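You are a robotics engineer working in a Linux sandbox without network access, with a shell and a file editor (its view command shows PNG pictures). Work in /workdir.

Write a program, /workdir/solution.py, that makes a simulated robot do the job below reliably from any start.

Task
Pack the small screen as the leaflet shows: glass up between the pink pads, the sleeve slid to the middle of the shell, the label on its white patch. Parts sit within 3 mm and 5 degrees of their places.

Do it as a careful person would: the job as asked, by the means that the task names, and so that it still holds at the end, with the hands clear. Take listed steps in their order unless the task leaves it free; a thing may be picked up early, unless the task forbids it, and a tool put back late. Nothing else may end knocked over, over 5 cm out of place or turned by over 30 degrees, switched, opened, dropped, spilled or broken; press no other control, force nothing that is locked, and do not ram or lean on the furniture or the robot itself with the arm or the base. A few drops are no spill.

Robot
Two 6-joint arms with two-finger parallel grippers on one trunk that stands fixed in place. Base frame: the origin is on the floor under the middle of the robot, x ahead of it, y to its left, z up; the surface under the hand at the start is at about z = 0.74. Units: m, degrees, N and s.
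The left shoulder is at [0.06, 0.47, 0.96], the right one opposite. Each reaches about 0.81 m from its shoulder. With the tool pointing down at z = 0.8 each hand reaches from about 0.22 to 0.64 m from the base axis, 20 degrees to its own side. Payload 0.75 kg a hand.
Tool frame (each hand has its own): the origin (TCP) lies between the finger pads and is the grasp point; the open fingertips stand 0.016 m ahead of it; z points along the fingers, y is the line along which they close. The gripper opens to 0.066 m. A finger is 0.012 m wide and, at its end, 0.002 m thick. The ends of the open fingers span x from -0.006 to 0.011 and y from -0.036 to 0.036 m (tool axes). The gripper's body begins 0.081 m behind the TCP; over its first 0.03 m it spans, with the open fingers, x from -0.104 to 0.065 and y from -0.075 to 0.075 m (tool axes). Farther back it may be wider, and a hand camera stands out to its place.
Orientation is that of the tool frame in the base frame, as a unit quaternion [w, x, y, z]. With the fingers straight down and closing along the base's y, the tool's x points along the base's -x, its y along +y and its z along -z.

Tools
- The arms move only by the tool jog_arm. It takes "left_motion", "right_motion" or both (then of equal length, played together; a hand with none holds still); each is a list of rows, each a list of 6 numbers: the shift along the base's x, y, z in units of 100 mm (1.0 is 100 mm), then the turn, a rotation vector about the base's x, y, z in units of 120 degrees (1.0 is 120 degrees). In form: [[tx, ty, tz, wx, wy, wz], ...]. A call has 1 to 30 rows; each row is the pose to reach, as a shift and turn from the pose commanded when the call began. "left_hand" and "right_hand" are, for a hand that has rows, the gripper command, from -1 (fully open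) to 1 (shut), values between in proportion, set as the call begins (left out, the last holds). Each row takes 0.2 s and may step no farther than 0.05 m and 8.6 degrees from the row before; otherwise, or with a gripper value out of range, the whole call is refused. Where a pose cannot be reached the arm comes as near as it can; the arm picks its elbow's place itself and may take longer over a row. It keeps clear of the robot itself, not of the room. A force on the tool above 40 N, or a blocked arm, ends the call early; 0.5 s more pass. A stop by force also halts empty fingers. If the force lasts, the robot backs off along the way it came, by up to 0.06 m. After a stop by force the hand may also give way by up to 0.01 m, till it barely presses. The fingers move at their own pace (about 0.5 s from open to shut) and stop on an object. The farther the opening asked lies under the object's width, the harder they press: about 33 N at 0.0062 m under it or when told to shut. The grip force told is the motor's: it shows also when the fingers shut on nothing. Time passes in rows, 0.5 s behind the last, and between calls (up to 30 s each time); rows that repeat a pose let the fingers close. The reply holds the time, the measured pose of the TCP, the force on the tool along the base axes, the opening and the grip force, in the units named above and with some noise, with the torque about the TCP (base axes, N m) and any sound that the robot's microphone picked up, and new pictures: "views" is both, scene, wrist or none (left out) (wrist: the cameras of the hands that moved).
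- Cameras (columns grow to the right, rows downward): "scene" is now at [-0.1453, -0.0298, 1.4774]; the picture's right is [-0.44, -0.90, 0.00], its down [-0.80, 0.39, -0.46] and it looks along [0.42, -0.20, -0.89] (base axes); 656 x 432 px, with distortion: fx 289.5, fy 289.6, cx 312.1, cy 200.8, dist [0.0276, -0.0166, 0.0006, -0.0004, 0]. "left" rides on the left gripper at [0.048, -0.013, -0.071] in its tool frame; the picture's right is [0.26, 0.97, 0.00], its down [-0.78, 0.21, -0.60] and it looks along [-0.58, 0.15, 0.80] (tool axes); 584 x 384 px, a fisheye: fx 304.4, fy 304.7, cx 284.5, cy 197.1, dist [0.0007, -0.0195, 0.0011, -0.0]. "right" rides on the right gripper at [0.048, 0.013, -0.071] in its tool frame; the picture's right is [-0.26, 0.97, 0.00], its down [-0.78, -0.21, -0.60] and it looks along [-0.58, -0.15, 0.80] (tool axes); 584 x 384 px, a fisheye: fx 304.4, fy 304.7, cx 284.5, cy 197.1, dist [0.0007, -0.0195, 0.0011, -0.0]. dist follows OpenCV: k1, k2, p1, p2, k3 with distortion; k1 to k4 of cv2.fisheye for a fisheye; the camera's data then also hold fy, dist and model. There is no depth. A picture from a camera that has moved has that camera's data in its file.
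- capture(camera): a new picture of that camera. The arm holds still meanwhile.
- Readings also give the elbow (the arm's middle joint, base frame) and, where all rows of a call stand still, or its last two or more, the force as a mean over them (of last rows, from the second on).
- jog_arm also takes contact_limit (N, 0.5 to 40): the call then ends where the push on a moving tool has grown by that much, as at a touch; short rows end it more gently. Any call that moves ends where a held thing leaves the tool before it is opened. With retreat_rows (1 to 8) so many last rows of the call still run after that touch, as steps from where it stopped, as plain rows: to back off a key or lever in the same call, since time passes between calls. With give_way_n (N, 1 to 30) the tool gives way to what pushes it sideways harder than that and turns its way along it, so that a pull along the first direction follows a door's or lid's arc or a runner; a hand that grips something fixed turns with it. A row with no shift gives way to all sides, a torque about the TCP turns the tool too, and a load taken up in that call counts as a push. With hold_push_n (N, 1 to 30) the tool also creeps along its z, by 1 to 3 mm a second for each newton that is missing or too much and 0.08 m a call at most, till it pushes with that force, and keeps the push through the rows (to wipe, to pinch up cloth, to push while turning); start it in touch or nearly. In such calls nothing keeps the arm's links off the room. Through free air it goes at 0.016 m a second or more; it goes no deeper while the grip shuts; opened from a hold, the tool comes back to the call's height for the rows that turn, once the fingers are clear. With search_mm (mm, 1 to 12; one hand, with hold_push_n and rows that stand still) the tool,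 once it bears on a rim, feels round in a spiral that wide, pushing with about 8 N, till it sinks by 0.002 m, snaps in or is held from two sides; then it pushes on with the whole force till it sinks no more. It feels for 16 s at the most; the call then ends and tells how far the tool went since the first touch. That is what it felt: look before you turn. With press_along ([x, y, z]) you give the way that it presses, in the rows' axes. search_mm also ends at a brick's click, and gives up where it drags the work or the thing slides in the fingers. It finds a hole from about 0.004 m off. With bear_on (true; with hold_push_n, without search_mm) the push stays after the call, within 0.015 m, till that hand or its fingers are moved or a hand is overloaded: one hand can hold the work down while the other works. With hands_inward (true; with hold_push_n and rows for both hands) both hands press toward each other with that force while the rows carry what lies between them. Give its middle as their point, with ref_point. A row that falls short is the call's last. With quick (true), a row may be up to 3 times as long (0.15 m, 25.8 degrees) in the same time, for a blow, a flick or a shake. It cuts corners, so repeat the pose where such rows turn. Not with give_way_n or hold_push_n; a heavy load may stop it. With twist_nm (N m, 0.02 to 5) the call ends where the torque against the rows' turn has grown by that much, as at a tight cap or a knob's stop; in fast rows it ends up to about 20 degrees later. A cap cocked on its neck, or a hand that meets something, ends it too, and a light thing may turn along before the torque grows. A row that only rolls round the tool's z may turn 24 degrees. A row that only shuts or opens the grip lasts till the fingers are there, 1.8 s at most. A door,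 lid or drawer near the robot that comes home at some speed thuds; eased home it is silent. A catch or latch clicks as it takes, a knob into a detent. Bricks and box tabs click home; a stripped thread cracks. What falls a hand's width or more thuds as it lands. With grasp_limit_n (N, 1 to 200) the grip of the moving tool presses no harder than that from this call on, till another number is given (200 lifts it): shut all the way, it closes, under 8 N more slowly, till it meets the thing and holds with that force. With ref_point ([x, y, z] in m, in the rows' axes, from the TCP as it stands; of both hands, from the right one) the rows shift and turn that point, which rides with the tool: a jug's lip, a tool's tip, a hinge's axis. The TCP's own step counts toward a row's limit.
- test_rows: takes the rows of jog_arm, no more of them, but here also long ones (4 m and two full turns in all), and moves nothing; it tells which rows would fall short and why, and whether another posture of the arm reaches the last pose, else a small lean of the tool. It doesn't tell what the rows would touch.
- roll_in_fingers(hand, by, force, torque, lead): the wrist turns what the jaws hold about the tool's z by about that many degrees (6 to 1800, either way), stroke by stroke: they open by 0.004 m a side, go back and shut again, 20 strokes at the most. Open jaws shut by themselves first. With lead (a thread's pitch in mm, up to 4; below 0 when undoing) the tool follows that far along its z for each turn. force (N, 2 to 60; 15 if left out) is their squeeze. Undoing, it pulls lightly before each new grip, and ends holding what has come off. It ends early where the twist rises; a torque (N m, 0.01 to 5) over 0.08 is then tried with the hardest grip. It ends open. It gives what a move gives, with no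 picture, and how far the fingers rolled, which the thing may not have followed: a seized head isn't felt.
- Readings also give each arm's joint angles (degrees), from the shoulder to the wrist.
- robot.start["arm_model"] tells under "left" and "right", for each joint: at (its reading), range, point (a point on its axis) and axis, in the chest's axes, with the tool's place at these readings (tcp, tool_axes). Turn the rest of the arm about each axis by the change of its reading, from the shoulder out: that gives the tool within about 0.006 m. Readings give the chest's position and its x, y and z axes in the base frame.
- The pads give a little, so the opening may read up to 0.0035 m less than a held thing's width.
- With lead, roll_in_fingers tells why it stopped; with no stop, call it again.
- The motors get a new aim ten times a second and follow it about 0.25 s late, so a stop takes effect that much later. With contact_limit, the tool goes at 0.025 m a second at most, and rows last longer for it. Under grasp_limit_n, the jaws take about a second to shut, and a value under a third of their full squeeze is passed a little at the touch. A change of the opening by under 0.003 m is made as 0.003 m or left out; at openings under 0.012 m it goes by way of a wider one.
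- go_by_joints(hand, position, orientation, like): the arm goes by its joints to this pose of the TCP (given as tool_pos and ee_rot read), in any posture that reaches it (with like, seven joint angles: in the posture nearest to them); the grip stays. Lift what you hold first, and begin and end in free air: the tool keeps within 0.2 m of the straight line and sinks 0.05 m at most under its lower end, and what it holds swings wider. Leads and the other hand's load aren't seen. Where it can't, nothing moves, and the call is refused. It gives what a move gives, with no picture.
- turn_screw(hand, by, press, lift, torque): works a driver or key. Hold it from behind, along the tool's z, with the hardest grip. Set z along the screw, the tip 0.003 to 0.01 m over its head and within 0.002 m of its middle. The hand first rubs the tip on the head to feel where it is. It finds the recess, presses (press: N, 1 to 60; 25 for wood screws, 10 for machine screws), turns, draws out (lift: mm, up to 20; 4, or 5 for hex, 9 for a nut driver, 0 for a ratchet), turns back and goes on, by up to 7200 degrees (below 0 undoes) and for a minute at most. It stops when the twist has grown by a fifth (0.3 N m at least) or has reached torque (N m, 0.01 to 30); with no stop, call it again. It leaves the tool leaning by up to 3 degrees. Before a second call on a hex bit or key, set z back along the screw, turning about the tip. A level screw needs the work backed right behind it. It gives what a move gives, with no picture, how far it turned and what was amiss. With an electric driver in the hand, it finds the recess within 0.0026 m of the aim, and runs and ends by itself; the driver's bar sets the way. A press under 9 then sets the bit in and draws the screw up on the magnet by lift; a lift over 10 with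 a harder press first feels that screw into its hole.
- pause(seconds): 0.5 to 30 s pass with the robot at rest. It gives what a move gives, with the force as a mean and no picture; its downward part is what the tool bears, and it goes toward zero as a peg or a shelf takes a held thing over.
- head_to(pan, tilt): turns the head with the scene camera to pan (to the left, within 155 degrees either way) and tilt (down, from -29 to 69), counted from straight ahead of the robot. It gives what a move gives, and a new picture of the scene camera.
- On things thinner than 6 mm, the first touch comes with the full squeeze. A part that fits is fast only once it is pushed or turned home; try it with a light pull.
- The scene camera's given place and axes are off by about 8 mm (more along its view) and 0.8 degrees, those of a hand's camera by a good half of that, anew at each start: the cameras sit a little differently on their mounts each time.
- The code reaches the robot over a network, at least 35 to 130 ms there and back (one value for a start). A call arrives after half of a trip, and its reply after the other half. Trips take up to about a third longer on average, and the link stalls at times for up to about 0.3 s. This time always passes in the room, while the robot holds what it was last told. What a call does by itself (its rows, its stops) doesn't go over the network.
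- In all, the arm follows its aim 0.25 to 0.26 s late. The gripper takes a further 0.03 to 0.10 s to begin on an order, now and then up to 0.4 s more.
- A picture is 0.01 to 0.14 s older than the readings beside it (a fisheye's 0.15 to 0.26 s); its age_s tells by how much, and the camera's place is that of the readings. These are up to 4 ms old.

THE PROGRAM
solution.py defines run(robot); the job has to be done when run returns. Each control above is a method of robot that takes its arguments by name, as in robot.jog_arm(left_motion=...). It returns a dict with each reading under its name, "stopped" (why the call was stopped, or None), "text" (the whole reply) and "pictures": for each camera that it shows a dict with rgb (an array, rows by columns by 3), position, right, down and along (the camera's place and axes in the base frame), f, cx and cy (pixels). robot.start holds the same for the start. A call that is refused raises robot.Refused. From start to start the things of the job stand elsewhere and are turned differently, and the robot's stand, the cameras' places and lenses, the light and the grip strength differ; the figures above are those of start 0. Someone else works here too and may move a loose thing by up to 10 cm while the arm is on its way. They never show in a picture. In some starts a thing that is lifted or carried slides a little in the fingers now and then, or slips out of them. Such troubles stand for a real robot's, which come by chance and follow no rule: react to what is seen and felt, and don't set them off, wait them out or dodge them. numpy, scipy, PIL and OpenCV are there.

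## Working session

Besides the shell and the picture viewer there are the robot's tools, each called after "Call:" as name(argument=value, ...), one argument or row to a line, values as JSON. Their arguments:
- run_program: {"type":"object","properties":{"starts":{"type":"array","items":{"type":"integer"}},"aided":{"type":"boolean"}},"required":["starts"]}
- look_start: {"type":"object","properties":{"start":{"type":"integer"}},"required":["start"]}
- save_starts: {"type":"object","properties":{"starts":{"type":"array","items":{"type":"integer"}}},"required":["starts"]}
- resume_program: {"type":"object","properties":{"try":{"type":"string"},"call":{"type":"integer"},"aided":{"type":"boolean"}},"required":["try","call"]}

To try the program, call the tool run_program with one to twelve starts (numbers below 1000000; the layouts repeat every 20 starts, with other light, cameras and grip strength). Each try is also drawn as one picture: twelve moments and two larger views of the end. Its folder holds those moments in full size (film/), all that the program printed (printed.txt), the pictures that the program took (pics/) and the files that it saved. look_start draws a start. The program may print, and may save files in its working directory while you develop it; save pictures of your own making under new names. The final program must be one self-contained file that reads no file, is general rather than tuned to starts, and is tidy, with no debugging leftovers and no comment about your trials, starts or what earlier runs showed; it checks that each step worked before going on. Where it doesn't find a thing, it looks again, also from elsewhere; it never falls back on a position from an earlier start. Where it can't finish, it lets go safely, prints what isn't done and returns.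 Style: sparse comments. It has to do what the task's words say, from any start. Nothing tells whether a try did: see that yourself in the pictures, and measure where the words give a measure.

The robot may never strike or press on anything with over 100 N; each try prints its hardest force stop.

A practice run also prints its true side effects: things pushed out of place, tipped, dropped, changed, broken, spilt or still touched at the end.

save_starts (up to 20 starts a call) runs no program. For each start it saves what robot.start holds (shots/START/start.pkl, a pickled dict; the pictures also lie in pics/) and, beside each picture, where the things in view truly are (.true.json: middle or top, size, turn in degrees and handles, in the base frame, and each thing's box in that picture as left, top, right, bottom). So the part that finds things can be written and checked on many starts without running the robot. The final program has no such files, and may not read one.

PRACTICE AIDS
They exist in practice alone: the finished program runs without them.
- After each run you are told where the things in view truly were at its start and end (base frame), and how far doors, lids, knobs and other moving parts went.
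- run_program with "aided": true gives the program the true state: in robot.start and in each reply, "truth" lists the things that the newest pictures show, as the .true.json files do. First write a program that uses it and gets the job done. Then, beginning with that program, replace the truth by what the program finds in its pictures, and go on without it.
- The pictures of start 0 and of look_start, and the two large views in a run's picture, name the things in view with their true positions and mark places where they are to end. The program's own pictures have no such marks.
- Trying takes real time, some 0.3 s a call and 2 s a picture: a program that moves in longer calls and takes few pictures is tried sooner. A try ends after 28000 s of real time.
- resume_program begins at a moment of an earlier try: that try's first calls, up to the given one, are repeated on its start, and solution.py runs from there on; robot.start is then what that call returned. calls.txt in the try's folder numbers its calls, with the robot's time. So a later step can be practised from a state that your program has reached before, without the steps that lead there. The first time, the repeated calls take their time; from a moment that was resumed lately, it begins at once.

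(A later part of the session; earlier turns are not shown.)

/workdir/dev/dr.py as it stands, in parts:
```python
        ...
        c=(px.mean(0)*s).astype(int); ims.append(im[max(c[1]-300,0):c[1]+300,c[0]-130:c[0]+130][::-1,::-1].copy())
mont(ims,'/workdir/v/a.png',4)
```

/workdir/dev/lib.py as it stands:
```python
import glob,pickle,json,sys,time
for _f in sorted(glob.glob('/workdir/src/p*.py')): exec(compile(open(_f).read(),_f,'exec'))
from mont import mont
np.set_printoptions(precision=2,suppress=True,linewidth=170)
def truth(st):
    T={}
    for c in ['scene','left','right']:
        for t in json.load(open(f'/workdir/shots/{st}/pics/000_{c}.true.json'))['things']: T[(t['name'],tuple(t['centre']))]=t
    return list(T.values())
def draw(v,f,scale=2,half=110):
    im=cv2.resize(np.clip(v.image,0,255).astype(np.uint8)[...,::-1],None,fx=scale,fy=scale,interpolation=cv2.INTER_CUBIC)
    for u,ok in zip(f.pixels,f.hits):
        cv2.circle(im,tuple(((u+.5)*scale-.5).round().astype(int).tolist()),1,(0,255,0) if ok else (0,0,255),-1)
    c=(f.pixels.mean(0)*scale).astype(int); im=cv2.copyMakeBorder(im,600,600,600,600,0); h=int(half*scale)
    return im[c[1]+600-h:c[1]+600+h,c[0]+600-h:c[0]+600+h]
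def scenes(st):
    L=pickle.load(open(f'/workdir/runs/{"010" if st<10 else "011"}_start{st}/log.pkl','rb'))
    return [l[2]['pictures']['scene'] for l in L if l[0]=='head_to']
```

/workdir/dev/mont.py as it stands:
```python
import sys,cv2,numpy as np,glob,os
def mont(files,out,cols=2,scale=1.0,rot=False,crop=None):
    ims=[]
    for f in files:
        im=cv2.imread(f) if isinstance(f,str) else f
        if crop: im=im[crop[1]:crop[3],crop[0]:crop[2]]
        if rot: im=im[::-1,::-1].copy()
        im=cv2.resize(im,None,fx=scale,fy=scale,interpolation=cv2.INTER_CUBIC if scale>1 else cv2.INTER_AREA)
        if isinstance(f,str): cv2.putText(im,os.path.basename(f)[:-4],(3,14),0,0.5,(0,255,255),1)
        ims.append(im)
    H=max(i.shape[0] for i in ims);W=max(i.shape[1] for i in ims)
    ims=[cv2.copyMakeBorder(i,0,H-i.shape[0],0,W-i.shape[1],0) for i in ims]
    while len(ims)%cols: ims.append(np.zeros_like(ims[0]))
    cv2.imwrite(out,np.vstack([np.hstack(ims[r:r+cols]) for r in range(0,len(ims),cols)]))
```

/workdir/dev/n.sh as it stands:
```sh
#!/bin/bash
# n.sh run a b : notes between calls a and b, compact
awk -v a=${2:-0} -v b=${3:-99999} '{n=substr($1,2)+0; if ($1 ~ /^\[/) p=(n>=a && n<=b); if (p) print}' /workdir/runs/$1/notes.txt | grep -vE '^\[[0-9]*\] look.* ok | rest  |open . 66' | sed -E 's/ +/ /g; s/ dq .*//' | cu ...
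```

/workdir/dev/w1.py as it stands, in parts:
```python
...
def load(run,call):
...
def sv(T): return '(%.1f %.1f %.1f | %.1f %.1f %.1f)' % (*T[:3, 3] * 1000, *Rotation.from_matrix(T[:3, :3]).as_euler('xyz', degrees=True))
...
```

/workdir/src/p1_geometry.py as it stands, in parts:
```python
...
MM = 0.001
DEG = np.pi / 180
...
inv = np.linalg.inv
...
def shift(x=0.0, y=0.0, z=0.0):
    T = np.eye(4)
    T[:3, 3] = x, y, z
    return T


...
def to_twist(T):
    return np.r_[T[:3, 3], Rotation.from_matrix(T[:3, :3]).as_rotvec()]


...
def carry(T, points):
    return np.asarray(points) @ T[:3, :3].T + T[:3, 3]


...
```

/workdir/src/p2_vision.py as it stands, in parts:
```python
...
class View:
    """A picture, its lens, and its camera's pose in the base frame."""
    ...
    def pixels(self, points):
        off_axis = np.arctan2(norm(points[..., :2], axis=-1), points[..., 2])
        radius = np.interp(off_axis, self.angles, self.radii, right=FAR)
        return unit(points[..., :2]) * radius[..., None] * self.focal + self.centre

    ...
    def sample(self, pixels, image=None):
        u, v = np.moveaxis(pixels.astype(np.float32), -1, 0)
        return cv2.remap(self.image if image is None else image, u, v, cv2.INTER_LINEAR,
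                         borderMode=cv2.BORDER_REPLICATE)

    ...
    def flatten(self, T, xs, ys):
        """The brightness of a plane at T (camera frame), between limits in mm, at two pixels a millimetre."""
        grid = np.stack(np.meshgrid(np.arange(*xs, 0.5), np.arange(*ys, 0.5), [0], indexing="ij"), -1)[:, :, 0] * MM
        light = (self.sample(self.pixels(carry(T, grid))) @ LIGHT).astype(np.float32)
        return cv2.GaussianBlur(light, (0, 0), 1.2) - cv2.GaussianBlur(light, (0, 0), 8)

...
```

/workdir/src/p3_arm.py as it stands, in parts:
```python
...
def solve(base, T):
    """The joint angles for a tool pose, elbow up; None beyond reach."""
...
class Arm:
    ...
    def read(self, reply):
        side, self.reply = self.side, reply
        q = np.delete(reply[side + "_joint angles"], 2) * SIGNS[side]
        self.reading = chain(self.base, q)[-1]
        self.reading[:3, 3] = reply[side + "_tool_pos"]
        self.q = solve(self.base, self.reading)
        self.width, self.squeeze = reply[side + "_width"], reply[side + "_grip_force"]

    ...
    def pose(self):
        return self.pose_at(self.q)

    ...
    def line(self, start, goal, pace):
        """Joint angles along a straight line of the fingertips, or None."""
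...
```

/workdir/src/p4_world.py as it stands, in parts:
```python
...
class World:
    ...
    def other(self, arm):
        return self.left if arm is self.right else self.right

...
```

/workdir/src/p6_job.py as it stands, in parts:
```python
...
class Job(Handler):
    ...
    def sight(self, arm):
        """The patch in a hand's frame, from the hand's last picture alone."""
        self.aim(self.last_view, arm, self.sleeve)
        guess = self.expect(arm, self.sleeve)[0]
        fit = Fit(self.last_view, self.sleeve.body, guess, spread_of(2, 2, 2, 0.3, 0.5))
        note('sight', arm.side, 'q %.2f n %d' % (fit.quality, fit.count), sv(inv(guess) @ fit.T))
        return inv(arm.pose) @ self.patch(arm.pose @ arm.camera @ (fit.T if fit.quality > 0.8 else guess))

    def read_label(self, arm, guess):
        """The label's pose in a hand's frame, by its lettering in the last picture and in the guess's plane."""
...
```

```bash
cd /workdir; for d in runs/03[0-9]_* runs/04*; do n=$(grep -c 'offset' $d/notes.txt 2>/dev/null); if [ "${n:-0}" -gt 0 ]; then echo "$d: $(grep 'offset' $d/notes.txt | sed -E 's/\] offset \(/:/; s/ \|.*//; s/\[//' | cut -d' ' -f1 | tr '\n' ' ')"; fi; done; dev/n.sh 041_start31 300 365
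```

```text
runs/030_start4: 427:-1.4 429:-1.6 
runs/031_start10: 525:-113.9 567:-0.2 
runs/031_start3: 198:-116.1 270:-116.7 304:-2.4 323:-2.8 352:-0.5 
runs/036_start10: 667:-1.0 
runs/041_start20: 253:-116.4 287:0.1 
runs/041_start24: 203:-117.1 237:-0.6 
runs/041_start26: 264:-116.5 300:-0.1 428:-0.3 
runs/041_start31: 302:118.4 338:-3.7 342:-3.8 346:-3.8 350:-3.8 354:-3.8 358:-3.8 362:-3.9 366:-3.9 370:-3.9 374:-3.9 
[302] l sleeve q 0.88 n 118 d 187 chi 4.0 inn (-0.6 -0.2 -0.4 | -0.0 -0.0 -0.1) (281.7 -121.1 740.0 | 0.0 -0.0 -69.6)
[302] l shell q 0.77 n 102 d 221 chi 12.2 inn (1.0 0.4 -1.3 | 0.8 0.7 0.4) (322.2 -232.4 740.0 | -0.0 0.1 -69.8)
[302] line (118.4 -1.0 0.0 | -0.0 0.1 -0.2) 13.614992372783624 0.703412853392792
[302] offset (118.4 -1.0 0.0 | -0.0 0.1 -0.2)
[302] lane (-118.4 1.0 0.0 | 0.0 -0.1 -0.2) (34.0 -0.0 18.6 | 180.0 20.0 -0.0) (-62.3 0.0 4.9 | 180.0 -20.0 -0.0)
[304] l shell q 0.95 n 61 d 265 chi 1.6 inn (-1.4 -0.5 0.5 | 0.6 0.1 -0.2) (322.1 -232.4 740.0 | -0.0 0.1 -69.9)
[304] l sleeve q 0.87 n 182 d 176 chi 1.6 inn (0.2 0.3 -0.2 | -0.3 0.1 -0.1) (282.0 -121.1 740.0 | 0.0 -0.0 -69.6)
[305] open l 26.0 -> 26.0 f 0.1 moved [0.76 0.07 0.17]
[307] press (-1.0 -1.4 -0.1 | -0.0 0.2 0.3) [-2.1, 2.9, 2.8]
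[309] r block q 1.00 n 44 d 244 chi 1.4 inn (0.3 -1.4 1.0 | -1.5 -0.3 -0.1) (358.1 -468.5 740.0 | -0.0 -0.0 -10.3)
[309] r shell q 1.00 n 44 d 160 chi 5.3 inn (-1.4 0.0 0.1 | -0.3 -0.4 -0.0) (322.7 -232.0 740.0 | -0.0 0.1 -69.9)
[310] open r 26.0 -> 25.6 f 0.1 moved [-0.65 0.53 0.2 ]
[313] settle r 2 off (0.3 1.5 -0.2 | -0.3 -0.1 -0.2)
[315] sink r 2 off 0.1 moved (-0.9 -2.4 3.0 | 0.6 0.1 0.3)
[315] lane (-118.3 1.1 0.1 | 0.0 -0.1 -0.2)
[316] push 100 (-101.3 -1.4 -1.4 | -0.0 0.1 -0.5) holder (0.0 -0.0 -0.0 | 0.0 0.0 0.0) [0.5, -0.9, 0.6] [-0.5, 2.3, 4.9]
[317] push 85 (-85.9 -2.5 -0.8 | -0.2 0.2 -0.2) holder (-0.1 -0.0 0.0 | 0.0 0.0 0.0) [0.8, -1.1, -2.0] [-0.4, 2.8, 4.8]
[318] push 65 (-65.8 -4.2 1.3 | -0.9 -0.0 -0.1) holder (-0.1 -0.0 -0.0 | 0.0 0.0 0.0) [1.1, 0.2, -0.9] [-0.4, 2.6, 5.0]
[319] push 45 (-45.8 -2.7 -0.2 | -0.3 0.0 -0.2) holder (-0.2 -0.0 0.0 | 0.0 0.0 0.0) [-2.6, -2.4, 1.4] [-0.5, 1.8, 4.5]
[320] push 25 (-26.2 -2.4 -0.1 | -0.3 0.3 -0.3) holder (-0.2 -0.0 0.0 | 0.0 0.0 0.0) [-1.7, -2.0, 1.8] [-1.0, 1.1, 4.5]
[321] push 12 (-12.5 -2.0 0.4 | -0.2 -0.1 -0.3) holder (-0.2 -0.0 -0.0 | 0.0 0.0 0.0) [-0.8, -1.9, 0.6] [-1.1, 1.4, 4.7]
[322] nudge (-9.1 -0.1 0.6 | 0.0 -0.1 0.0) holder (-0.2 -0.0 -0.0 | 0.0 0.0 0.0)
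[323] nudge (-6.4 -1.2 0.3 | -0.0 0.1 0.0) holder (-0.2 -0.0 -0.0 | 0.0 0.0 0.0)
[324] nudge (-3.6 -2.2 0.5 | -0.3 0.0 -0.3) holder (-0.2 -0.0 -0.0 | 0.0 0.0 0.0)
[325] nudge (-1.2 -0.7 -0.1 | -0.1 0.1 0.0) holder (-0.3 -0.0 -0.0 | 0.0 0.0 0.0)
[326] nudge (-1.2 -0.2 -0.4 | 0.1 0.2 -0.1) holder (-0.3 -0.0 -0.0 | 0.0 0.0 0.0)
[327] nudge (1.1 -0.6 0.7 | -0.1 -0.2 -0.1) holder (-0.4 -0.0 0.0 | 0.0 0.0 0.0)
[336] r shell q 0.93 n 45 d 211 chi 2.5 inn (2.3 -0.3 3.0 | 0.1 -3.1 -0.3) (282.5 -117.7 740.6 | -0.0 0.0 109.9)
[336] r sleeve q 1.00 n 177 d 214 chi 5.1 inn (0.7 0.0 -1.6 | 0.6 0.2 0.2) (282.2 -121.9 739.9 | 0.0 0.0 -69.4)
[338] r sleeve q 1.00 n 153 d 193 chi 1.8 inn (0.2 0.3 -0.8 | 0.4 0.0 -0.1) (282.2 -122.0 739.9 | 0.0 0.0 -69.4)
[338] r shell q 0.91 n 46 d 190 chi 2.5 inn (-2.4 -0.4 1.0 | -0.1 -0.5 -0.4) (280.8 -118.6 740.9 | 0.0 -0.0 -69.7)
[338] offset (-3.7 -0.1 1.0 | -0.0 -0.0 -0.3)
[338] TROUBLE the hands have no room to slide the sleeve
[340] r shell q 0.89 n 45 d 210 chi 0.8 inn (-0.2 0.1 0.9 | 0.3 0.5 -0.0) (280.8 -118.6 741.0 | 0.0 -0.0 -69.8)
[340] r sleeve q 1.00 n 159 d 213 chi 2.7 inn (0.2 0.3 -1.0 | 0.5 0.1 0.0) (282.2 -122.1 739.9 | 0.0 0.0 -69.5)
[342] r sleeve q 1.00 n 159 d 194 chi 1.7 inn (0.1 0.2 -0.8 | 0.4 -0.0 0.0) (282.2 -122.1 739.9 | 0.0 0.0 -69.5)
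[342] r shell q 0.93 n 46 d 191 chi 1.1 inn (-0.2 -0.3 0.7 | -0.1 -0.3 -0.1) (280.7 -118.6 741.2 | 0.0 -0.0 -69.8)
[342] offset (-3.8 -0.2 1.3 | -0.0 -0.0 -0.4)
[342] TROUBLE the hands have no room to slide the sleeve
[344] r shell q 0.91 n 45 d 210 chi 0.8 inn (-0.2 -0.1 1.1 | 0.1 0.7 -0.0) (280.7 -118.6 741.3 | 0.0 -0.0 -69.9)
[344] r sleeve q 1.00 n 157 d 213 chi 1.4 inn (0.1 0.3 -0.8 | 0.4 -0.0 0.0) (282.2 -122.0 739.9 | 0.0 0.0 -69.5)
[346] r sleeve q 1.00 n 158 d 193 chi 2.3 inn (0.4 0.2 -0.8 | 0.4 -0.0 -0.0) (282.2 -122.1 739.9 | 0.0 0.0 -69.5)
[346] r shell q 0.93 n 45 d 190 chi 1.9 inn (-0.0 0.7 1.8 | -0.1 1.7 0.0) (281.5 -118.3 741.5 | 0.0 -0.0 -69.9)
[346] offset (-3.8 0.9 1.6 | -0.0 -0.0 -0.4)
[346] TROUBLE the hands have no room to slide the sleeve
[348] r shell q 0.93 n 45 d 210 chi 2.7 inn (-0.6 -0.5 2.5 | -0.0 2.7 -0.0) (281.5 -118.1 741.6 | 0.0 -0.0 -69.9)
[348] r sleeve q 1.00 n 178 d 214 chi 1.5 inn (0.1 0.4 -0.7 | 0.4 -0.0 0.0) (281.9 -122.1 739.9 | 0.0 0.0 -69.4)
[350] r sleeve q 1.00 n 175 d 193 chi 1.3 inn (0.2 0.2 -0.7 | 0.3 -0.2 -0.1) (281.9 -122.2 739.9 | 0.0 0.0 -69.5)
[350] r shell q 0.91 n 45 d 189 chi 1.0 inn (-0.0 -1.2 1.1 | -0.1 1.0 0.1) (280.9 -118.5 741.6 | 0.0 -0.0 -69.9)
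[350] offset (-3.8 0.2 1.7 | -0.0 -0.0 -0.4)
[350] TROUBLE the hands have no room to slide the sleeve
[352] r shell q 0.93 n 45 d 209 chi 0.5 inn (-0.0 -0.5 0.9 | -0.0 0.7 0.0) (280.8 -118.5 741.7 | 0.0 -0.0 -69.9)
[352] r sleeve q 1.00 n 160 d 212 chi 1.0 inn (0.1 0.2 -0.5 | 0.4 0.0 -0.0) (282.1 -122.1 739.9 | 0.0 0.0 -69.5)
[354] r sleeve q 1.00 n 161 d 193 chi 1.4 inn (0.1 0.4 -0.6 | 0.4 -0.0 0.0) (282.1 -122.1 739.9 | 0.0 0.0 -69.5)
[354] r shell q 0.89 n 45 d 190 chi 0.1 inn (-0.1 -0.2 0.5 | -0.2 0.4 -0.0) (280.9 -118.5 741.6 | 0.0 -0.0 -69.9)
[354] offset (-3.8 0.1 1.8 | -0.0 -0.0 -0.4)
[354] TROUBLE the hands have no room to slide the sleeve
[356] r shell q 0.96 n 45 d 210 chi 1.9 inn (-0.3 0.2 1.7 | 0.1 1.8 0.0) (281.1 -118.3 741.7 | 0.0 -0.0 -69.9)
[356] r sleeve q 1.00 n 170 d 213 chi 1.0 inn (0.1 0.2 -0.5 | 0.4 -0.0 -0.0) (282.1 -122.1 739.9 | 0.0 0.0 -69.5)
[358] r sleeve q 1.00 n 168 d 192 chi 1.0 inn (0.1 0.1 -0.5 | 0.3 -0.1 0.0) (282.1 -122.1 739.9 | 0.0 0.0 -69.5)
[358] r shell q 0.89 n 45 d 188 chi 0.4 inn (-0.0 -0.6 0.1 | -0.0 -0.4 0.1) (280.4 -118.6 741.7 | 0.0 -0.0 -69.7)
[358] offset (-3.8 -0.4 1.9 | -0.0 -0.0 -0.3)
[358] TROUBLE the hands have no room to slide the sleeve
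[360] r shell q 0.89 n 46 d 208 chi 0.5 inn (-0.1 0.1 0.7 | -0.1 0.7 -0.1) (280.5 -118.6 741.8 | 0.0 -0.0 -69.8)
[360] r sleeve q 1.00 n 149 d 212 chi 1.1 inn (0.1 0.4 -0.5 | 0.3 0.1 0.1) (282.1 -122.1 739.9 | 0.0 0.0 -69.5)
[362] r sleeve q 1.00 n 160 d 192 chi 0.7 inn (-0.1 0.1 -0.4 | 0.2 -0.1 -0.0) (282.1 -122.1 739.8 | 0.0 0.0 -69.5)
[362] r shell q 0.93 n 45 d 189 chi 0.5 inn (-0.1 0.1 1.0 | -0.2 1.1 -0.1) (280.7 -118.4 741.8 | 0.0 -0.0 -69.9)
[362] offset (-3.9 0.0 2.0 | -0.0 -0.0 -0.4)
[362] TROUBLE the hands have no room to slide the sleeve
[364] r shell q 0.89 n 46 d 209 chi 2.0 inn (0.1 0.1 2.2 | -0.0 3.0 0.1) (280.9 -118.4 741.9 | 0.0 -0.0 -69.9)
[364] r sleeve q 1.00 n 167 d 213 chi 1.5 inn (0.2 0.1 -0.6 | 0.4 0.1 0.0) (282.1 -122.1 739.8 | 0.0 0.0 -69.4)
```

```bash
cd /workdir; dev/n.sh 041_start26 305 440 | grep -vE 'open|sink' ; ls runs/041_start26; cat runs/041_start26/printed.txt | tail -5; cat dev/show.py
```

```text
[308] r block q 1.00 n 231 d 207 chi 1.0 inn (-0.8 -0.1 0.4 | -0.1 0.0 0.0) (332.3 -394.7 740.0 | -0.0 0.0 0.8)
[308] pinch (65, 20, -90)
[312] r sleeve q 1.00 n 63 d 298 chi 0.2 inn (-0.5 0.4 -0.4 | 0.2 -0.1 -0.3) (349.6 -174.0 740.0 | -0.0 -0.0 -66.0)
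[312] r block q 0.72 n 201 d 189 chi 0.4 inn (-0.1 0.3 -0.0 | -0.1 0.1 0.0) (332.2 -394.6 740.0 | -0.0 0.0 0.8)
[314] r block q 0.82 n 180 d 166 chi 1.3 inn (0.0 0.3 0.1 | -0.0 0.2 0.0) (332.2 -394.5 740.0 | -0.0 0.0 0.8)
[318] settle r 3 off (0.4 -0.3 0.8 | -0.1 0.1 -1.7)
[322] lay 50 (40, 0)
[326] r sleeve q 0.99 n 71 d 141 chi 0.7 inn (-0.2 -0.2 -0.0 | -0.6 -0.1 0.2) (349.5 -174.0 740.0 | -0.0 -0.0 -66.0)
[330] l sleeve q 0.95 n 117 d 197 chi 1.7 inn (0.6 0.8 -0.5 | 0.2 0.2 0.0) (349.6 -174.0 740.0 | -0.0 -0.0 -66.0)
[331] label q 0.90 n 174 (3.0 -3.2 0.0 | -0.8 -0.4 0.2)
[335] r sleeve q 1.00 n 71 d 139 chi 0.4 inn (0.0 -0.1 0.1 | -0.6 -0.0 0.1) (349.6 -174.0 740.0 | -0.0 -0.0 -66.0)
[335] sight right q 1.00 n 71 (-0.0 -0.0 -0.0 | -0.1 -0.0 0.0)
[336] l sleeve q 0.92 n 107 d 157 chi 1.6 inn (0.4 0.4 -0.5 | 0.1 0.2 -0.0) (349.7 -174.1 740.0 | -0.0 -0.0 -66.0)
[336] sight left q 0.91 n 107 (0.2 0.1 -0.2 | 0.0 0.1 0.0)
[336] read 0.94 (0.5 0.7 -0.0 | 0.0 0.0 1.0)
[341] settle r 4 off (-0.1 -0.1 -0.4 | -0.3 0.1 0.7)
[341] end (24.8 0.2 5.3 | 0.7 50.0 -0.1)
[343] sight left q 0.89 n 107 (0.5 -0.1 -0.1 | 0.0 0.1 -0.0)
[343] read 0.94 (-0.5 0.4 -0.0 | 0.0 0.0 -1.0)
[354] settle r 11 off (1.1 -1.4 -0.2 | -0.7 -0.4 -0.7)
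[354] end (25.2 -0.7 3.5 | 0.1 50.9 0.7)
[356] sight left q 0.91 n 107 (0.3 -0.1 -0.1 | 0.0 0.2 -0.0)
[356] read 0.93 (-0.5 0.0 0.0 | -0.0 0.0 -0.0)
[362] settle r 6 off (0.4 -1.2 -0.4 | -0.7 -0.1 0.8)
[362] end (25.4 -0.1 0.9 | 1.1 50.4 0.2)
[364] sight left q 0.92 n 110 (0.2 -0.0 -0.3 | 0.0 0.1 -0.0)
[364] read 0.94 (-0.5 -0.0 -0.0 | -0.0 0.0 0.0)
[367] settle r 3 off (-0.4 -1.3 -0.3 | -0.6 0.2 0.4)
[367] end (25.7 0.3 -1.3 | 0.3 50.4 -0.3)
[369] sight left q 0.92 n 114 (0.3 -0.1 -0.2 | -0.0 0.1 -0.0)
[369] read 0.95 (-0.5 0.4 -0.0 | 0.0 0.0 -1.0)
[383] settle r 13 off (-0.5 0.6 0.3 | -0.5 -0.7 -0.3)
[383] laid (0.5 0.4 -0.6 | -0.1 0.6 0.7)
[386] dab (19.3 -0.5 1.7 | -0.2 -0.6 0.1) [-1.8, 2.7, 3.5]
[400] l shell q 0.90 n 39 d 204 chi 14.8 inn (0.1 -2.5 -0.4 | 0.2 -0.8 0.4) (349.5 -174.0 741.0 | 0.0 -0.1 -65.8)
[400] l sleeve q 1.00 n 144 d 205 chi 0.7 inn (0.5 -0.4 -0.3 | 0.2 0.1 0.6) (349.3 -174.8 739.9 | -0.0 -0.0 -65.4)
[405] r shell q 1.00 n 51 d 162 chi 10.3 inn (0.4 -2.3 0.7 | -0.1 0.5 0.1) (349.0 -174.2 741.2 | 0.0 -0.1 -65.7)
[405] r sleeve q 0.90 n 153 d 164 chi 6.3 inn (-0.6 -0.0 -0.3 | 0.2 -0.5 -0.0) (348.8 -174.6 739.9 | -0.0 -0.0 -65.4)
[408] dab (20.6 1.9 -0.3 | 0.4 0.1 -0.1) [-2.5, -2.1, 7.3]
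[411] dab (11.6 0.5 -0.1 | 0.4 0.2 0.0) [-2.0, -1.7, 2.3]
[414] dab (2.9 0.6 -0.4 | 0.3 -0.1 -0.1) [0.8, -1.5, 2.9]
[417] dab (-9.8 0.9 -0.1 | 0.5 0.2 0.1) [-1.5, -2.9, 1.1]
[420] dab (-19.2 0.1 -0.2 | 0.4 -0.1 0.1) [-1.5, -1.6, 3.7]
[425] r shell q 0.96 n 52 d 206 chi 16.1 inn (0.6 -3.4 0.7 | -0.4 0.6 -0.0) (348.8 -174.4 741.2 | 0.0 -0.1 -65.7)
[425] r sleeve q 0.82 n 177 d 208 chi 0.3 inn (0.1 -0.4 -0.3 | 0.1 -0.3 -0.1) (348.2 -174.9 739.9 | -0.0 -0.0 -65.4)
[428] r sleeve q 0.84 n 174 d 189 chi 2.1 inn (0.3 -0.4 -0.1 | 0.0 -0.4 -0.1) (348.1 -175.0 739.9 | -0.0 -0.0 -65.4)
[428] r shell q 0.98 n 48 d 187 chi 0.7 inn (-0.2 -0.4 1.9 | 0.1 1.8 0.1) (348.4 -174.5 741.3 | 0.0 -0.1 -65.7)
[428] offset (-0.3 0.4 1.4 | 0.0 -0.1 -0.3)
[432] l sleeve q 0.99 n 156 d 147 chi 11.5 inn (1.7 -1.8 -0.3 | 0.1 0.2 0.0) (348.2 -175.6 739.9 | -0.0 -0.0 -65.4)
[432] sight left q 1.00 n 157 (0.4 0.0 -0.3 | 0.1 0.1 0.0)
[432] read 0.94 (0.0 -2.0 0.0 | 0.0 0.0 -0.0)
calls.txt
film
film.png
fits.pkl
log.pkl
notes.txt
pics
printed.txt
snaps.pkl
solution.py
label (0.0 -2.0 0.0 | 0.0 0.0 -0.0)
# show.py run n1 n2 ... [s=scale] [c=cols] [crop=x0,y0,x1,y1] [raw]
import sys,pickle,cv2,numpy as np,glob
from mont import mont
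run=glob.glob('/workdir/runs/'+sys.argv[1])[0]; o=dict(a.split('=') for a in sys.argv[2:] if '=' in a)
L=[l for l in pickle.load(open(run+'/log.pkl','rb')) if l[0] not in('dev','fit')]; import re; _m=re.search(r'^CALL0=(\d+)',open(run+'/solution.py').read(),re.M); L=[('x',{},{})]*(int(_m[1]) if _m else 0)+L; F=pickle.load(open(run+'/fits.pkl','rb'))
s=float(o.get('s',0.8)); ims=[]; have=[i for i,l in enumerate(L) if i and l[2].get('pictures')]
ns=[]
for a in sys.argv[2:]:
    if a.isdigit(): ns.append(min(have,key=lambda i:abs(i-int(a))))
    elif '-' in a and '=' not in a: x,y=map(int,a.split('-')); ns+=[i for i in have if x<=i<=y]
for n in ns:
  for cam,p in L[n][2]['pictures'].items():
    im=cv2.resize(np.asarray(p['rgb'])[...,::-1],None,fx=s,fy=s,interpolation=cv2.INTER_CUBIC if s>1 else cv2.INTER_AREA)
    if 'g' in o: im=(255*(im/255.)**float(o['g'])).astype(np.uint8)
    if 'raw' not in sys.argv:
        for k,px,hit,good in F:
            if k==n:
                for u,h in zip(px,hit): cv2.circle(im,tuple(((u+.5)*s-.5).round().astype(int).tolist()),1,((0,255,0) if good else (255,200,0)) if h else (0,0,255),-1)
    if cam!='scene': im=im[::-1,::-1].copy()
    if 'crop' in o: c=[int(int(v)*s) for v in o['crop'].split(',')]; im=im[c[1]:c[3],c[0]:c[2]].copy()
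    cv2.putText(im,f'{n} {cam}',(3,14),0,0.5,(0,255,255),1); ims.append(im)
mont(ims,'/workdir/v/'+o.get('o','a')+'.png',int(o.get('c',3))); print(ns)
```

```bash
cd /workdir/dev; cat w1.py; cat mont.py; grep -n "capture" ../runs/041_start26/calls.txt | sed -n '60,200p' | cut -c1-60 | awk '{printf "%s ", $0} END {print ""}' | cut -c1-1500
```

```text
from lib import *
def load(run,call):
    d='/workdir/runs/'+run; S=pickle.load(open(d+'/snaps.pkl','rb')); ST=pickle.loads(S[call])
    L=[l for l in pickle.load(open(d+'/log.pkl','rb')) if l[0] not in('dev','fit')]
    import re; m=re.search(r'^CALL0=(\d+)',open(d+'/solution.py').read(),re.M); L=[('x',{},{})]*(int(m[1]) if m else 0)+L
    def init(s,robot,side): vars(s).update(ST['arms'][side]); s.robot=robot
    Arm.__init__=init; w=Job(None); T=list(w.things.values())
    for t,dd in zip(T,ST['things']): vars(t).update(dd)
    vars(w).update(ST['rest']); w.parts=[T[i] for i in ST['parts']]
    w.fixed=list(zip((TRUNK,LEAFLET),ST['fixed'])); w.shell.body=shell_body(w.level)
    for a in w.arms:
        if a.held: a.held=[t for t in T if t.name==a.held][0]
    w.last_view=View(list(L[call][2]['pictures'].values())[0])
    return w,L
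def note(*a): print(*a)
def sv(T): return '(%.1f %.1f %.1f | %.1f %.1f %.1f)' % (*T[:3, 3] * 1000, *Rotation.from_matrix(T[:3, :3]).as_euler('xyz', degrees=True))
import lib; lib.note=note; lib.sv=sv
import sys,cv2,numpy as np,glob,os
def mont(files,out,cols=2,scale=1.0,rot=False,crop=None):
    ims=[]
    for f in files:
        im=cv2.imread(f) if isinstance(f,str) else f
        if crop: im=im[crop[1]:crop[3],crop[0]:crop[2]]
        if rot: im=im[::-1,::-1].copy()
        im=cv2.resize(im,None,fx=scale,fy=scale,interpolation=cv2.INTER_CUBIC if scale>1 else cv2.INTER_AREA)
        if isinstance(f,str): cv2.putText(im,os.path.basename(f)[:-4],(3,14),0,0.5,(0,255,255),1)
        ims.append(im)
    H=max(i.shape[0] for i in ims);W=max(i.shape[1] for i in ims)
    ims=[cv2.copyMakeBorder(i,0,H-i.shape[0],0,W-i.shape[1],0) for i in ims]
    while len(ims)%cols: ims.append(np.zeros_like(ims[0]))
    cv2.imwrite(out,np.vstack([np.hstack(ims[r:r+cols]) for r in range(0,len(ims),cols)]))
268:268 445.3 s capture 274:274 457.6 s capture 298:298 504.5 s capture 300:300 505.9 s capture 304:304 516.2 s capture 308:308 525.4 s capture 312:312 532.7 s capture 314:314 535.4 s capture 326:326 562.4 s capture 330:330 570.4 s capture 335:335 576.8 s capture 336:336 577.0 s capture 342:342 582.8 s capture 343:343 582.8 s capture 355:355 594.0 s capture 356:356 594.1 s capture 363:363 600.2 s capture 364:364 600.3 s capture 368:368 603.4 s capture 369:369 603.5 s capture 387:387 625.0 s capture 390:390 630.4 s capture 400:400 652.9 s capture 405:405 666.4 s capture 425:425 701.4 s capture 428:428 704.0 s capture 432:432 714.6 s capture 
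```

```bash
cd /workdir/dev; cat > l1.py <<'E'
# rectified patch plane in left pictures
from w1 import *
import sys,cv2
from mont import mont
run=sys.argv[1]; base=int(sys.argv[2]); ims=[]
for n in map(int,sys.argv[3:]):
    w,L=load(run,base if n<400 else n)
    cam,p=list(L[n][2]['pictures'].items())[0]; arm=getattr(w,cam); v=View(p)
    arm.q=solve(arm.base,v.pose@inv(arm.given_mount)); v.pose=arm.pose@arm.camera
    rd=[l[2] for l in L[:n] if 'left_width' in l[2]][-1]; o=w.other(arm); o.read(rd); arm.width=rd[cam+'_width']
    w.last_view=v; P=inv(arm.camera)@w.sight(arm)
    g=np.stack(np.meshgrid(np.arange(40,-40,-0.125),np.arange(24,-24,-0.125),[0],indexing='ij'),-1)[:,:,0]*MM
    im=v.sample(v.pixels(carry(P,g)),np.asarray(p['rgb'],np.float32))[...,::-1]
    im=np.clip((im-60)*1.5,0,255).astype(np.uint8).copy()
    for hx,hy,c in((29,18,(0,255,0)),(25,13,(0,0,255))):
        for sx in(1,-1):
            for sy in(1,-1):
                u,vv=int((24-sy*hy)*8),int((40-sx*hx)*8); cv2.line(im,(u,vv),(u+sy*14,vv),c,1); cv2.line(im,(u,vv),(u,vv+sx*14),c,1)
    cv2.putText(im,str(n),(3,14),0,0.5,(0,255,255),1); ims.append(im); print(n,cam,sv(inv(P)))
mont(ims,'/workdir/v/a.png',5)
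E
python l1.py 041_start26 336 363 368 387 390 432
```

```text
sight left q 0.92 n 111 (0.2 -0.0 -0.3 | 0.0 0.1 -0.0)
363 left (120.6 20.6 79.2 | 104.9 9.7 -77.9)
sight left q 0.92 n 115 (0.3 -0.1 -0.2 | 0.0 0.1 -0.0)
368 left (120.6 20.4 79.0 | 105.0 9.7 -77.8)
sight left q 1.00 n 54 (0.2 -2.4 -0.4 | 0.0 0.0 0.3)
387 left (97.4 16.6 39.6 | 105.2 9.4 -78.1)
sight left q 0.54 n 46 (3.4 -1.3 -1.8 | 0.0 0.0 0.0)
390 left (96.9 19.6 39.2 | 105.3 9.4 -77.8)
sight left q 1.00 n 157 (0.4 0.0 -0.3 | 0.1 0.1 0.0)
432 left (112.0 17.6 77.1 | 114.7 7.7 -76.2)
```

View /workdir/v/a.png

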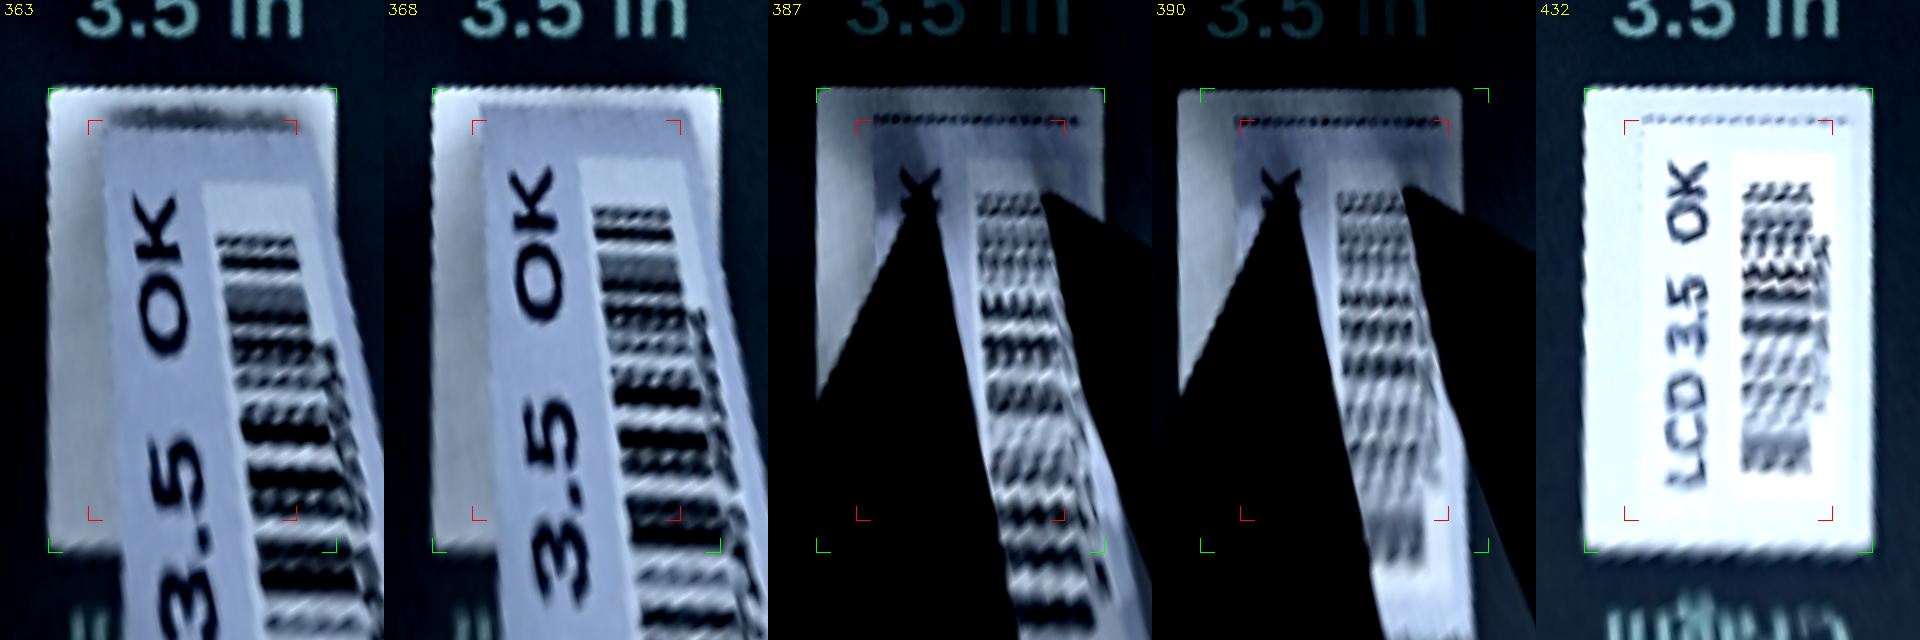

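```bash
cd /workdir/dev; cat > l2.py <<'E'
from w1 import *
import sys,cv2
from mont import mont
run='041_start26'; ims=[]
def pose(x,y,z,a,b,c):
    T=shift(x*MM,y*MM,z*MM); T[:3,:3]=Rotation.from_euler('xyz',[a,b,c],degrees=True).as_matrix(); return T
def rect(v,p,P,n):
    g=np.stack(np.meshgrid(np.arange(46,-20,-0.125),np.arange(24,-24,-0.125),[0],indexing='ij'),-1)[:,:,0]*MM
    im=v.sample(v.pixels(carry(P,g)),np.asarray(p['rgb'],np.float32))[...,::-1]
    im=np.clip((im-30)*1.3,0,255).astype(np.uint8).copy()
    cv2.rectangle(im,(int((24-13)*8),int((46-36)*8)),(int((24+13)*8),int((46+14)*8)),(0,0,255),1)
    cv2.putText(im,str(n),(3,14),0,0.5,(0,255,255),1); ims.append(im); print(n,sv(inv(P)))
w,L=load(run,335); p=L[330][2]['pictures']['left']; v=View(p); w0,_=load(run,330)
w0.right.read(L[331][2]); 
rect(v,p,inv(w0.left.pose@w0.left.camera)@w0.right.pose@w.right.grip,330)
for n,e in((342,(24.8,0.2,5.3,0.7,50,-0.1)),(363,(25.4,-0.1,0.9,1.1,50.4,0.2)),(368,(25.7,0.3,-1.3,0.3,50.4,-0.3))):
    w,L=load(run,336)
    cam,p=list(L[n][2]['pictures'].items())[0]; arm=getattr(w,cam); v=View(p)
    arm.q=solve(arm.base,v.pose@inv(arm.given_mount)); v.pose=arm.pose@arm.camera
    rd=[l[2] for l in L[:n] if 'left_width' in l[2]][-1]; o=w.other(arm); o.read(rd); arm.width=rd[cam+'_width']
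    w.last_view=v; P=inv(arm.camera)@w.sight(arm)
    rect(v,p,P@pose(*e)@shift(-0.036),n)
mont(ims,'/workdir/v/a.png',4)
E
python l2.py
```

```text
330 (27.6 28.1 155.8 | 162.5 -6.6 -77.2)
sight left q 0.89 n 107 (0.5 -0.1 -0.1 | 0.0 0.1 -0.0)
342 (38.6 23.2 121.5 | 153.1 -3.5 -74.8)
sight left q 0.92 n 111 (0.2 -0.0 -0.3 | 0.0 0.1 -0.0)
363 (36.4 22.7 122.9 | 153.6 -3.9 -74.9)
sight left q 0.92 n 115 (0.3 -0.1 -0.2 | 0.0 0.1 -0.0)
368 (34.5 21.3 124.1 | 153.8 -3.5 -74.6)
```

View /workdir/v/a.png

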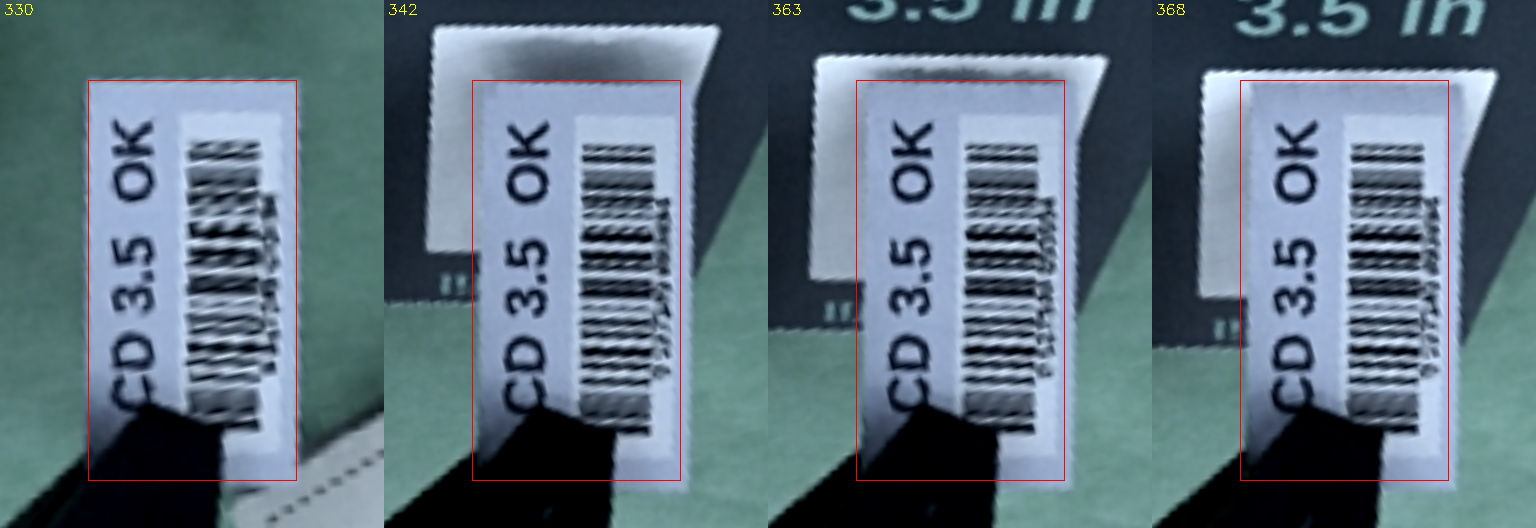

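```bash
cd /workdir/dev; cat > l3.py <<'E'
from w1 import *
import sys,cv2
from mont import mont
run='041_start26'; ims=[]
def pose(x,y,z,a,b,c):
    T=shift(x*MM,y*MM,z*MM); T[:3,:3]=Rotation.from_euler('xyz',[a,b,c],degrees=True).as_matrix(); return T
for n,e in((342,(24.8,0.2,5.3,0.7,50,-0.1)),(363,(25.4,-0.1,0.9,1.1,50.4,0.2)),(368,(25.7,0.3,-1.3,0.3,50.4,-0.3))):
    w,L=load(run,336)
    cam,p=list(L[n][2]['pictures'].items())[0]; arm=getattr(w,cam); v=View(p)
    arm.q=solve(arm.base,v.pose@inv(arm.given_mount)); v.pose=arm.pose@arm.camera
    rd=[l[2] for l in L[:n] if 'left_width' in l[2]][-1]; o=w.other(arm); o.read(rd); arm.width=rd[cam+'_width']
    a=o.pose; o.q=solve(o.base,View(L[n+1][2]['pictures']['right']).pose@inv(o.given_mount)); print('right moved',sv(inv(a)@o.pose))
    w.last_view=v; G=w.sight(arm)@pose(*e)@shift(-0.036)
    w.read_label(arm,G)
    ims.append(np.clip(128+3*v.flatten(inv(arm.camera)@G,(6,35),(-12,12)),0,255).astype(np.uint8))
ims.append(np.clip(128+3*w.lettering,0,255).astype(np.uint8))
mont(ims,'/workdir/v/a.png',4,6)
E
python l3.py
```

```text
right moved (0.8 -1.4 0.6 | -0.0 0.0 -0.0)
sight left q 0.88 n 107 (0.5 -0.1 -0.1 | 0.0 0.1 -0.0)
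read 0.94 (-0.5 -1.0 -0.0 | -0.0 0.0 0.0)
right moved (0.6 -1.1 0.5 | 0.0 -0.0 -0.1)
sight left q 0.91 n 108 (0.2 -0.0 -0.3 | -0.0 0.1 -0.0)
read 0.94 (-0.5 -1.0 -0.0 | 0.0 0.0 0.0)
right moved (0.6 -1.2 0.8 | -0.1 0.0 -0.0)
sight left q 0.92 n 110 (0.3 -0.1 -0.2 | -0.0 0.1 -0.0)
read 0.94 (-0.5 -1.0 -0.0 | 0.0 0.0 -0.0)
```

View /workdir/v/a.png

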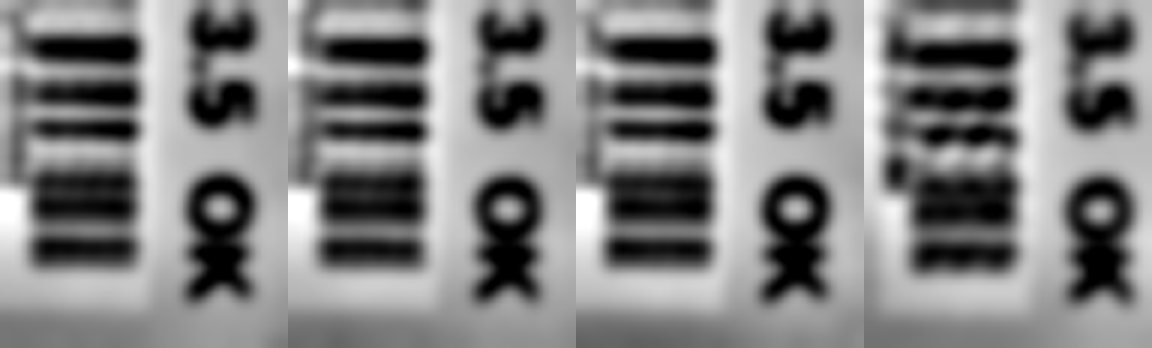

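```bash
cd /workdir/dev; cat > l4.py <<'E'
from w1 import *
import sys
run=sys.argv[1]
S=pickle.load(open('/workdir/runs/'+run+'/snaps.pkl','rb'))
w,L=load(run,max(S))
for n in range(2,len(L)):
    if L[n][0]=='capture':
        cam,p=list(L[n][2]['pictures'].items())[0]; arm=getattr(w,cam)
        if cam!=sys.argv[2]: continue
        k=max(i for i in range(n) if 'left_width' in L[i][2]); arm.read(L[k][2]); a=arm.reading.copy()
        b=View(p).pose@inv(arm.given_mount)
        nx=[i for i in range(n,len(L)) if 'left_width' in L[i][2]][0]
        print(n,L[k][0][:4],n-k,'w %.0f'%(arm.width*1000),sv(inv(a)@b),np.round(arm.q).astype(int))
print(L[n][2].keys() if 0 else [l for l in L if l[0]=='capture'][3][2].keys())
E
python l4.py 041_start26 right
```

```text
12 jog_ 1 w 45 (0.1 0.0 0.1 | 0.0 0.0 -0.0) [  0 -14 119   0  74   0]
14 jog_ 1 w 20 (-0.0 0.1 0.1 | 0.0 -0.0 0.1) [  0 -14 119   0  75   0]
16 jog_ 1 w 66 (-0.1 -0.0 0.0 | 0.0 0.0 -0.1) [  0 -14 119   0  74   0]
25 jog_ 1 w 66 (-0.0 0.1 -0.2 | -0.1 -0.0 0.0) [55 27 90  0 63 55]
29 jog_ 1 w 66 (-0.3 -0.1 0.1 | 0.0 0.1 0.0) [29 21 99 -1 59 29]
31 jog_ 1 w 66 (-0.2 0.3 -0.1 | 0.0 0.1 0.1) [ 19  -4 135  -1  48  18]
37 jog_ 1 w 66 (0.2 0.0 -0.2 | 0.0 -0.0 -0.1) [56 26 91 -1 63 58]
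40 jog_ 1 w 66 (0.1 -2.1 0.0 | -0.0 -0.0 0.0) [ 50  35  88  -1  57 -91]
43 jog_ 1 w 66 (-0.1 -2.0 -0.2 | 0.0 -0.0 -0.1) [ 50  37  88  -2  53 -90]
49 jog_ 1 w 56 (-0.1 -1.8 0.1 | -0.0 -0.1 0.0) [ 50  39  88  -2  52 -91]
53 jog_ 1 w 56 (1.1 -0.4 0.2 | -0.0 0.0 -0.1) [ 62  40  87  -1  52 130]
62 jog_ 1 w 66 (1.0 -0.4 -0.1 | -0.1 0.0 -0.0) [ 62  38  86  -1  55 130]
199 jog_ 1 w 66 (-0.3 -0.1 0.2 | 0.0 0.0 -0.0) [ 29  19 103  -1  58  31]
208 jog_ 1 w 66 (1.1 -0.4 0.0 | -0.1 0.1 0.0) [ 62  36  85   0  58 129]
210 jog_ 1 w 66 (1.0 -0.5 0.2 | -0.0 0.0 -0.0) [ 62  39  86   0  54 129]
219 jog_ 1 w 56 (1.0 -0.6 -0.1 | 0.1 -0.1 -0.1) [ 62  41  86  -1  53 129]
221 jog_ 1 w 56 (1.1 -0.6 -0.1 | 0.1 -0.0 -0.1) [ 62  40  87   0  52 129]
228 jog_ 1 w 66 (0.9 -0.3 -0.0 | -0.0 -0.0 -0.1) [ 62  38  86   0  55 129]
232 jog_ 1 w 66 (-0.6 -1.6 0.0 | 0.0 -0.1 -0.0) [ 26  29  98  -2  52 -69]
234 jog_ 1 w 66 (-0.7 -1.3 -0.0 | 0.0 0.0 -0.1) [ 26  32  98  -1  48 -69]
242 jog_ 1 w 58 (-0.7 -1.6 0.1 | 0.0 -0.1 0.0) [ 26  34  99  -1  48 -70]
246 jog_ 1 w 58 (0.9 -0.2 -0.0 | -0.0 0.1 -0.0) [ 47  31 105  -1  43 115]
259 jog_ 1 w 66 (0.9 -0.4 -0.1 | -0.1 0.1 -0.0) [ 47  29 104  -1  46 115]
268 jog_ 1 w 66 (0.8 -0.3 0.4 | 0.0 -0.0 -0.1) [ 26  24 112  39  50  66]
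298 jog_ 1 w 66 (-0.1 -0.1 -0.1 | -0.0 0.0 -0.0) [ 50  16 107  -1  56  52]
300 jog_ 1 w 66 (0.1 -0.1 -0.1 | 0.0 0.0 -0.1) [ 49  19 107  -1  54  51]
308 jog_ 1 w 66 (0.1 -0.3 -0.0 | 0.0 0.0 -0.1) [ 19  -6 138  -1  48  21]
312 jog_ 1 w 34 (-0.8 -1.0 -0.2 | 0.0 0.0 -0.1) [ 52  -1 149 -50  43   8]
314 jog_ 1 w 34 (-1.0 -1.4 -0.3 | 0.0 0.0 -0.1) [ 49   5 150 -58  39  14]
326 jog_ 1 w 0 (0.8 -1.6 0.6 | -0.0 0.1 -0.0) [ 29  21 129  88  34 115]
335 jog_ 1 w 0 (0.8 -1.5 0.5 | 0.0 0.1 -0.0) [ 29  22 130  89  34 114]
343 jog_ 2 w 0 (0.7 -1.4 0.6 | -0.0 0.0 -0.0) [ 30  22 131  93  33 111]
356 jog_ 2 w 0 (0.6 -1.3 0.6 | -0.0 0.1 -0.0) [ 30  22 130  92  33 111]
364 jog_ 2 w 0 (0.6 -1.1 0.5 | 0.0 -0.0 -0.1) [ 30  23 131  93  33 111]
369 jog_ 2 w 0 (0.6 -1.2 0.8 | -0.1 0.0 -0.0) [ 30  23 131  95  33 109]
405 jog_ 1 w 66 (1.2 -0.4 -0.2 | -0.0 0.0 -0.1) [ 49  25 102  -1  52 116]
425 jog_ 1 w 66 (-0.1 -0.2 0.1 | 0.0 0.0 -0.0) [ 50  16 108  -1  56  52]
428 jog_ 1 w 66 (0.0 -0.1 0.1 | -0.1 -0.0 -0.0) [ 50  19 108  -1  53  52]
dict_keys(['stopped', 'text', 'taken', 'pictures'])
```

```bash
cd /workdir/dev; cat > l5.py <<'E'
from w1 import *
import sys
for run in sys.argv[1:]:
  S=pickle.load(open('/workdir/runs/'+run+'/snaps.pkl','rb'))
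  w,L=load(run,max(S))
  for side in('left','right'):
    A=[];B=[];Rr=[]
    for n in range(2,len(L)):
      if L[n][0]=='capture':
        cam,p=list(L[n][2]['pictures'].items())[0]
        if cam!=side: continue
        arm=getattr(w,cam)
        k=max(i for i in range(n) if 'left_width' in L[i][2]); arm.read(L[k][2]); a=arm.reading.copy()
        v=View(p).pose; A.append(np.c_[a[:3,:3],np.eye(3)]); B.append(v[:3,3]-a[:3,3]); Rr.append(to_twist(inv(a@arm.given_mount)@v)[3:]/DEG)
    A=np.vstack(A);B=np.concatenate(B); x=np.linalg.lstsq(A,B,rcond=None)[0]; r=(A@x-B).reshape(-1,3)*1000
    print(run,side,np.round(x*1000,1),'rms',np.round(r.std(0),2),'max',np.round(abs(r).max(0),2),'rot',np.round(np.std(Rr,0),2))
E
python l5.py 041_start26 041_start20 041_start24 041_start31
```

```text
041_start26 left [ 48.  -12.7 -71.   -0.3  -0.2  -0.1] rms [0.16 0.17 0.14] max [0.44 0.48 0.43] rot [0.04 0.04 0.05]
041_start26 right [ 48.1  12.7 -70.7   0.3   1.   -0.4] rms [0.14 0.14 0.13] max [0.29 0.45 0.25] rot [0.04 0.04 0.05]
041_start20 left [ 48.1 -12.8 -70.2   0.   -0.2   0.7] rms [0.16 0.17 0.16] max [0.47 0.55 0.38] rot [0.05 0.04 0.05]
041_start20 right [ 48.1  12.8 -71.   -0.4   0.6  -0.5] rms [0.18 0.15 0.15] max [0.45 0.4  0.29] rot [0.05 0.04 0.05]
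041_start24 left [ 48.1 -12.8 -70.8   0.2  -0.1   0.1] rms [0.17 0.14 0.17] max [0.47 0.35 0.51] rot [0.04 0.05 0.05]
041_start24 right [ 48.1  12.8 -70.8  -0.8  -0.2  -0.3] rms [0.15 0.17 0.16] max [0.38 0.69 0.51] rot [0.05 0.05 0.04]
041_start31 left [ 48.1 -12.7 -70.8   0.1   0.3   0.1] rms [0.17 0.14 0.14] max [0.33 0.38 0.39] rot [0.07 0.05 0.06]
041_start31 right [ 48.1  12.8 -70.2   0.3  -0.9   0.3] rms [0.16 0.16 0.15] max [0.37 0.44 0.37] rot [0.05 0.05 0.05]
```

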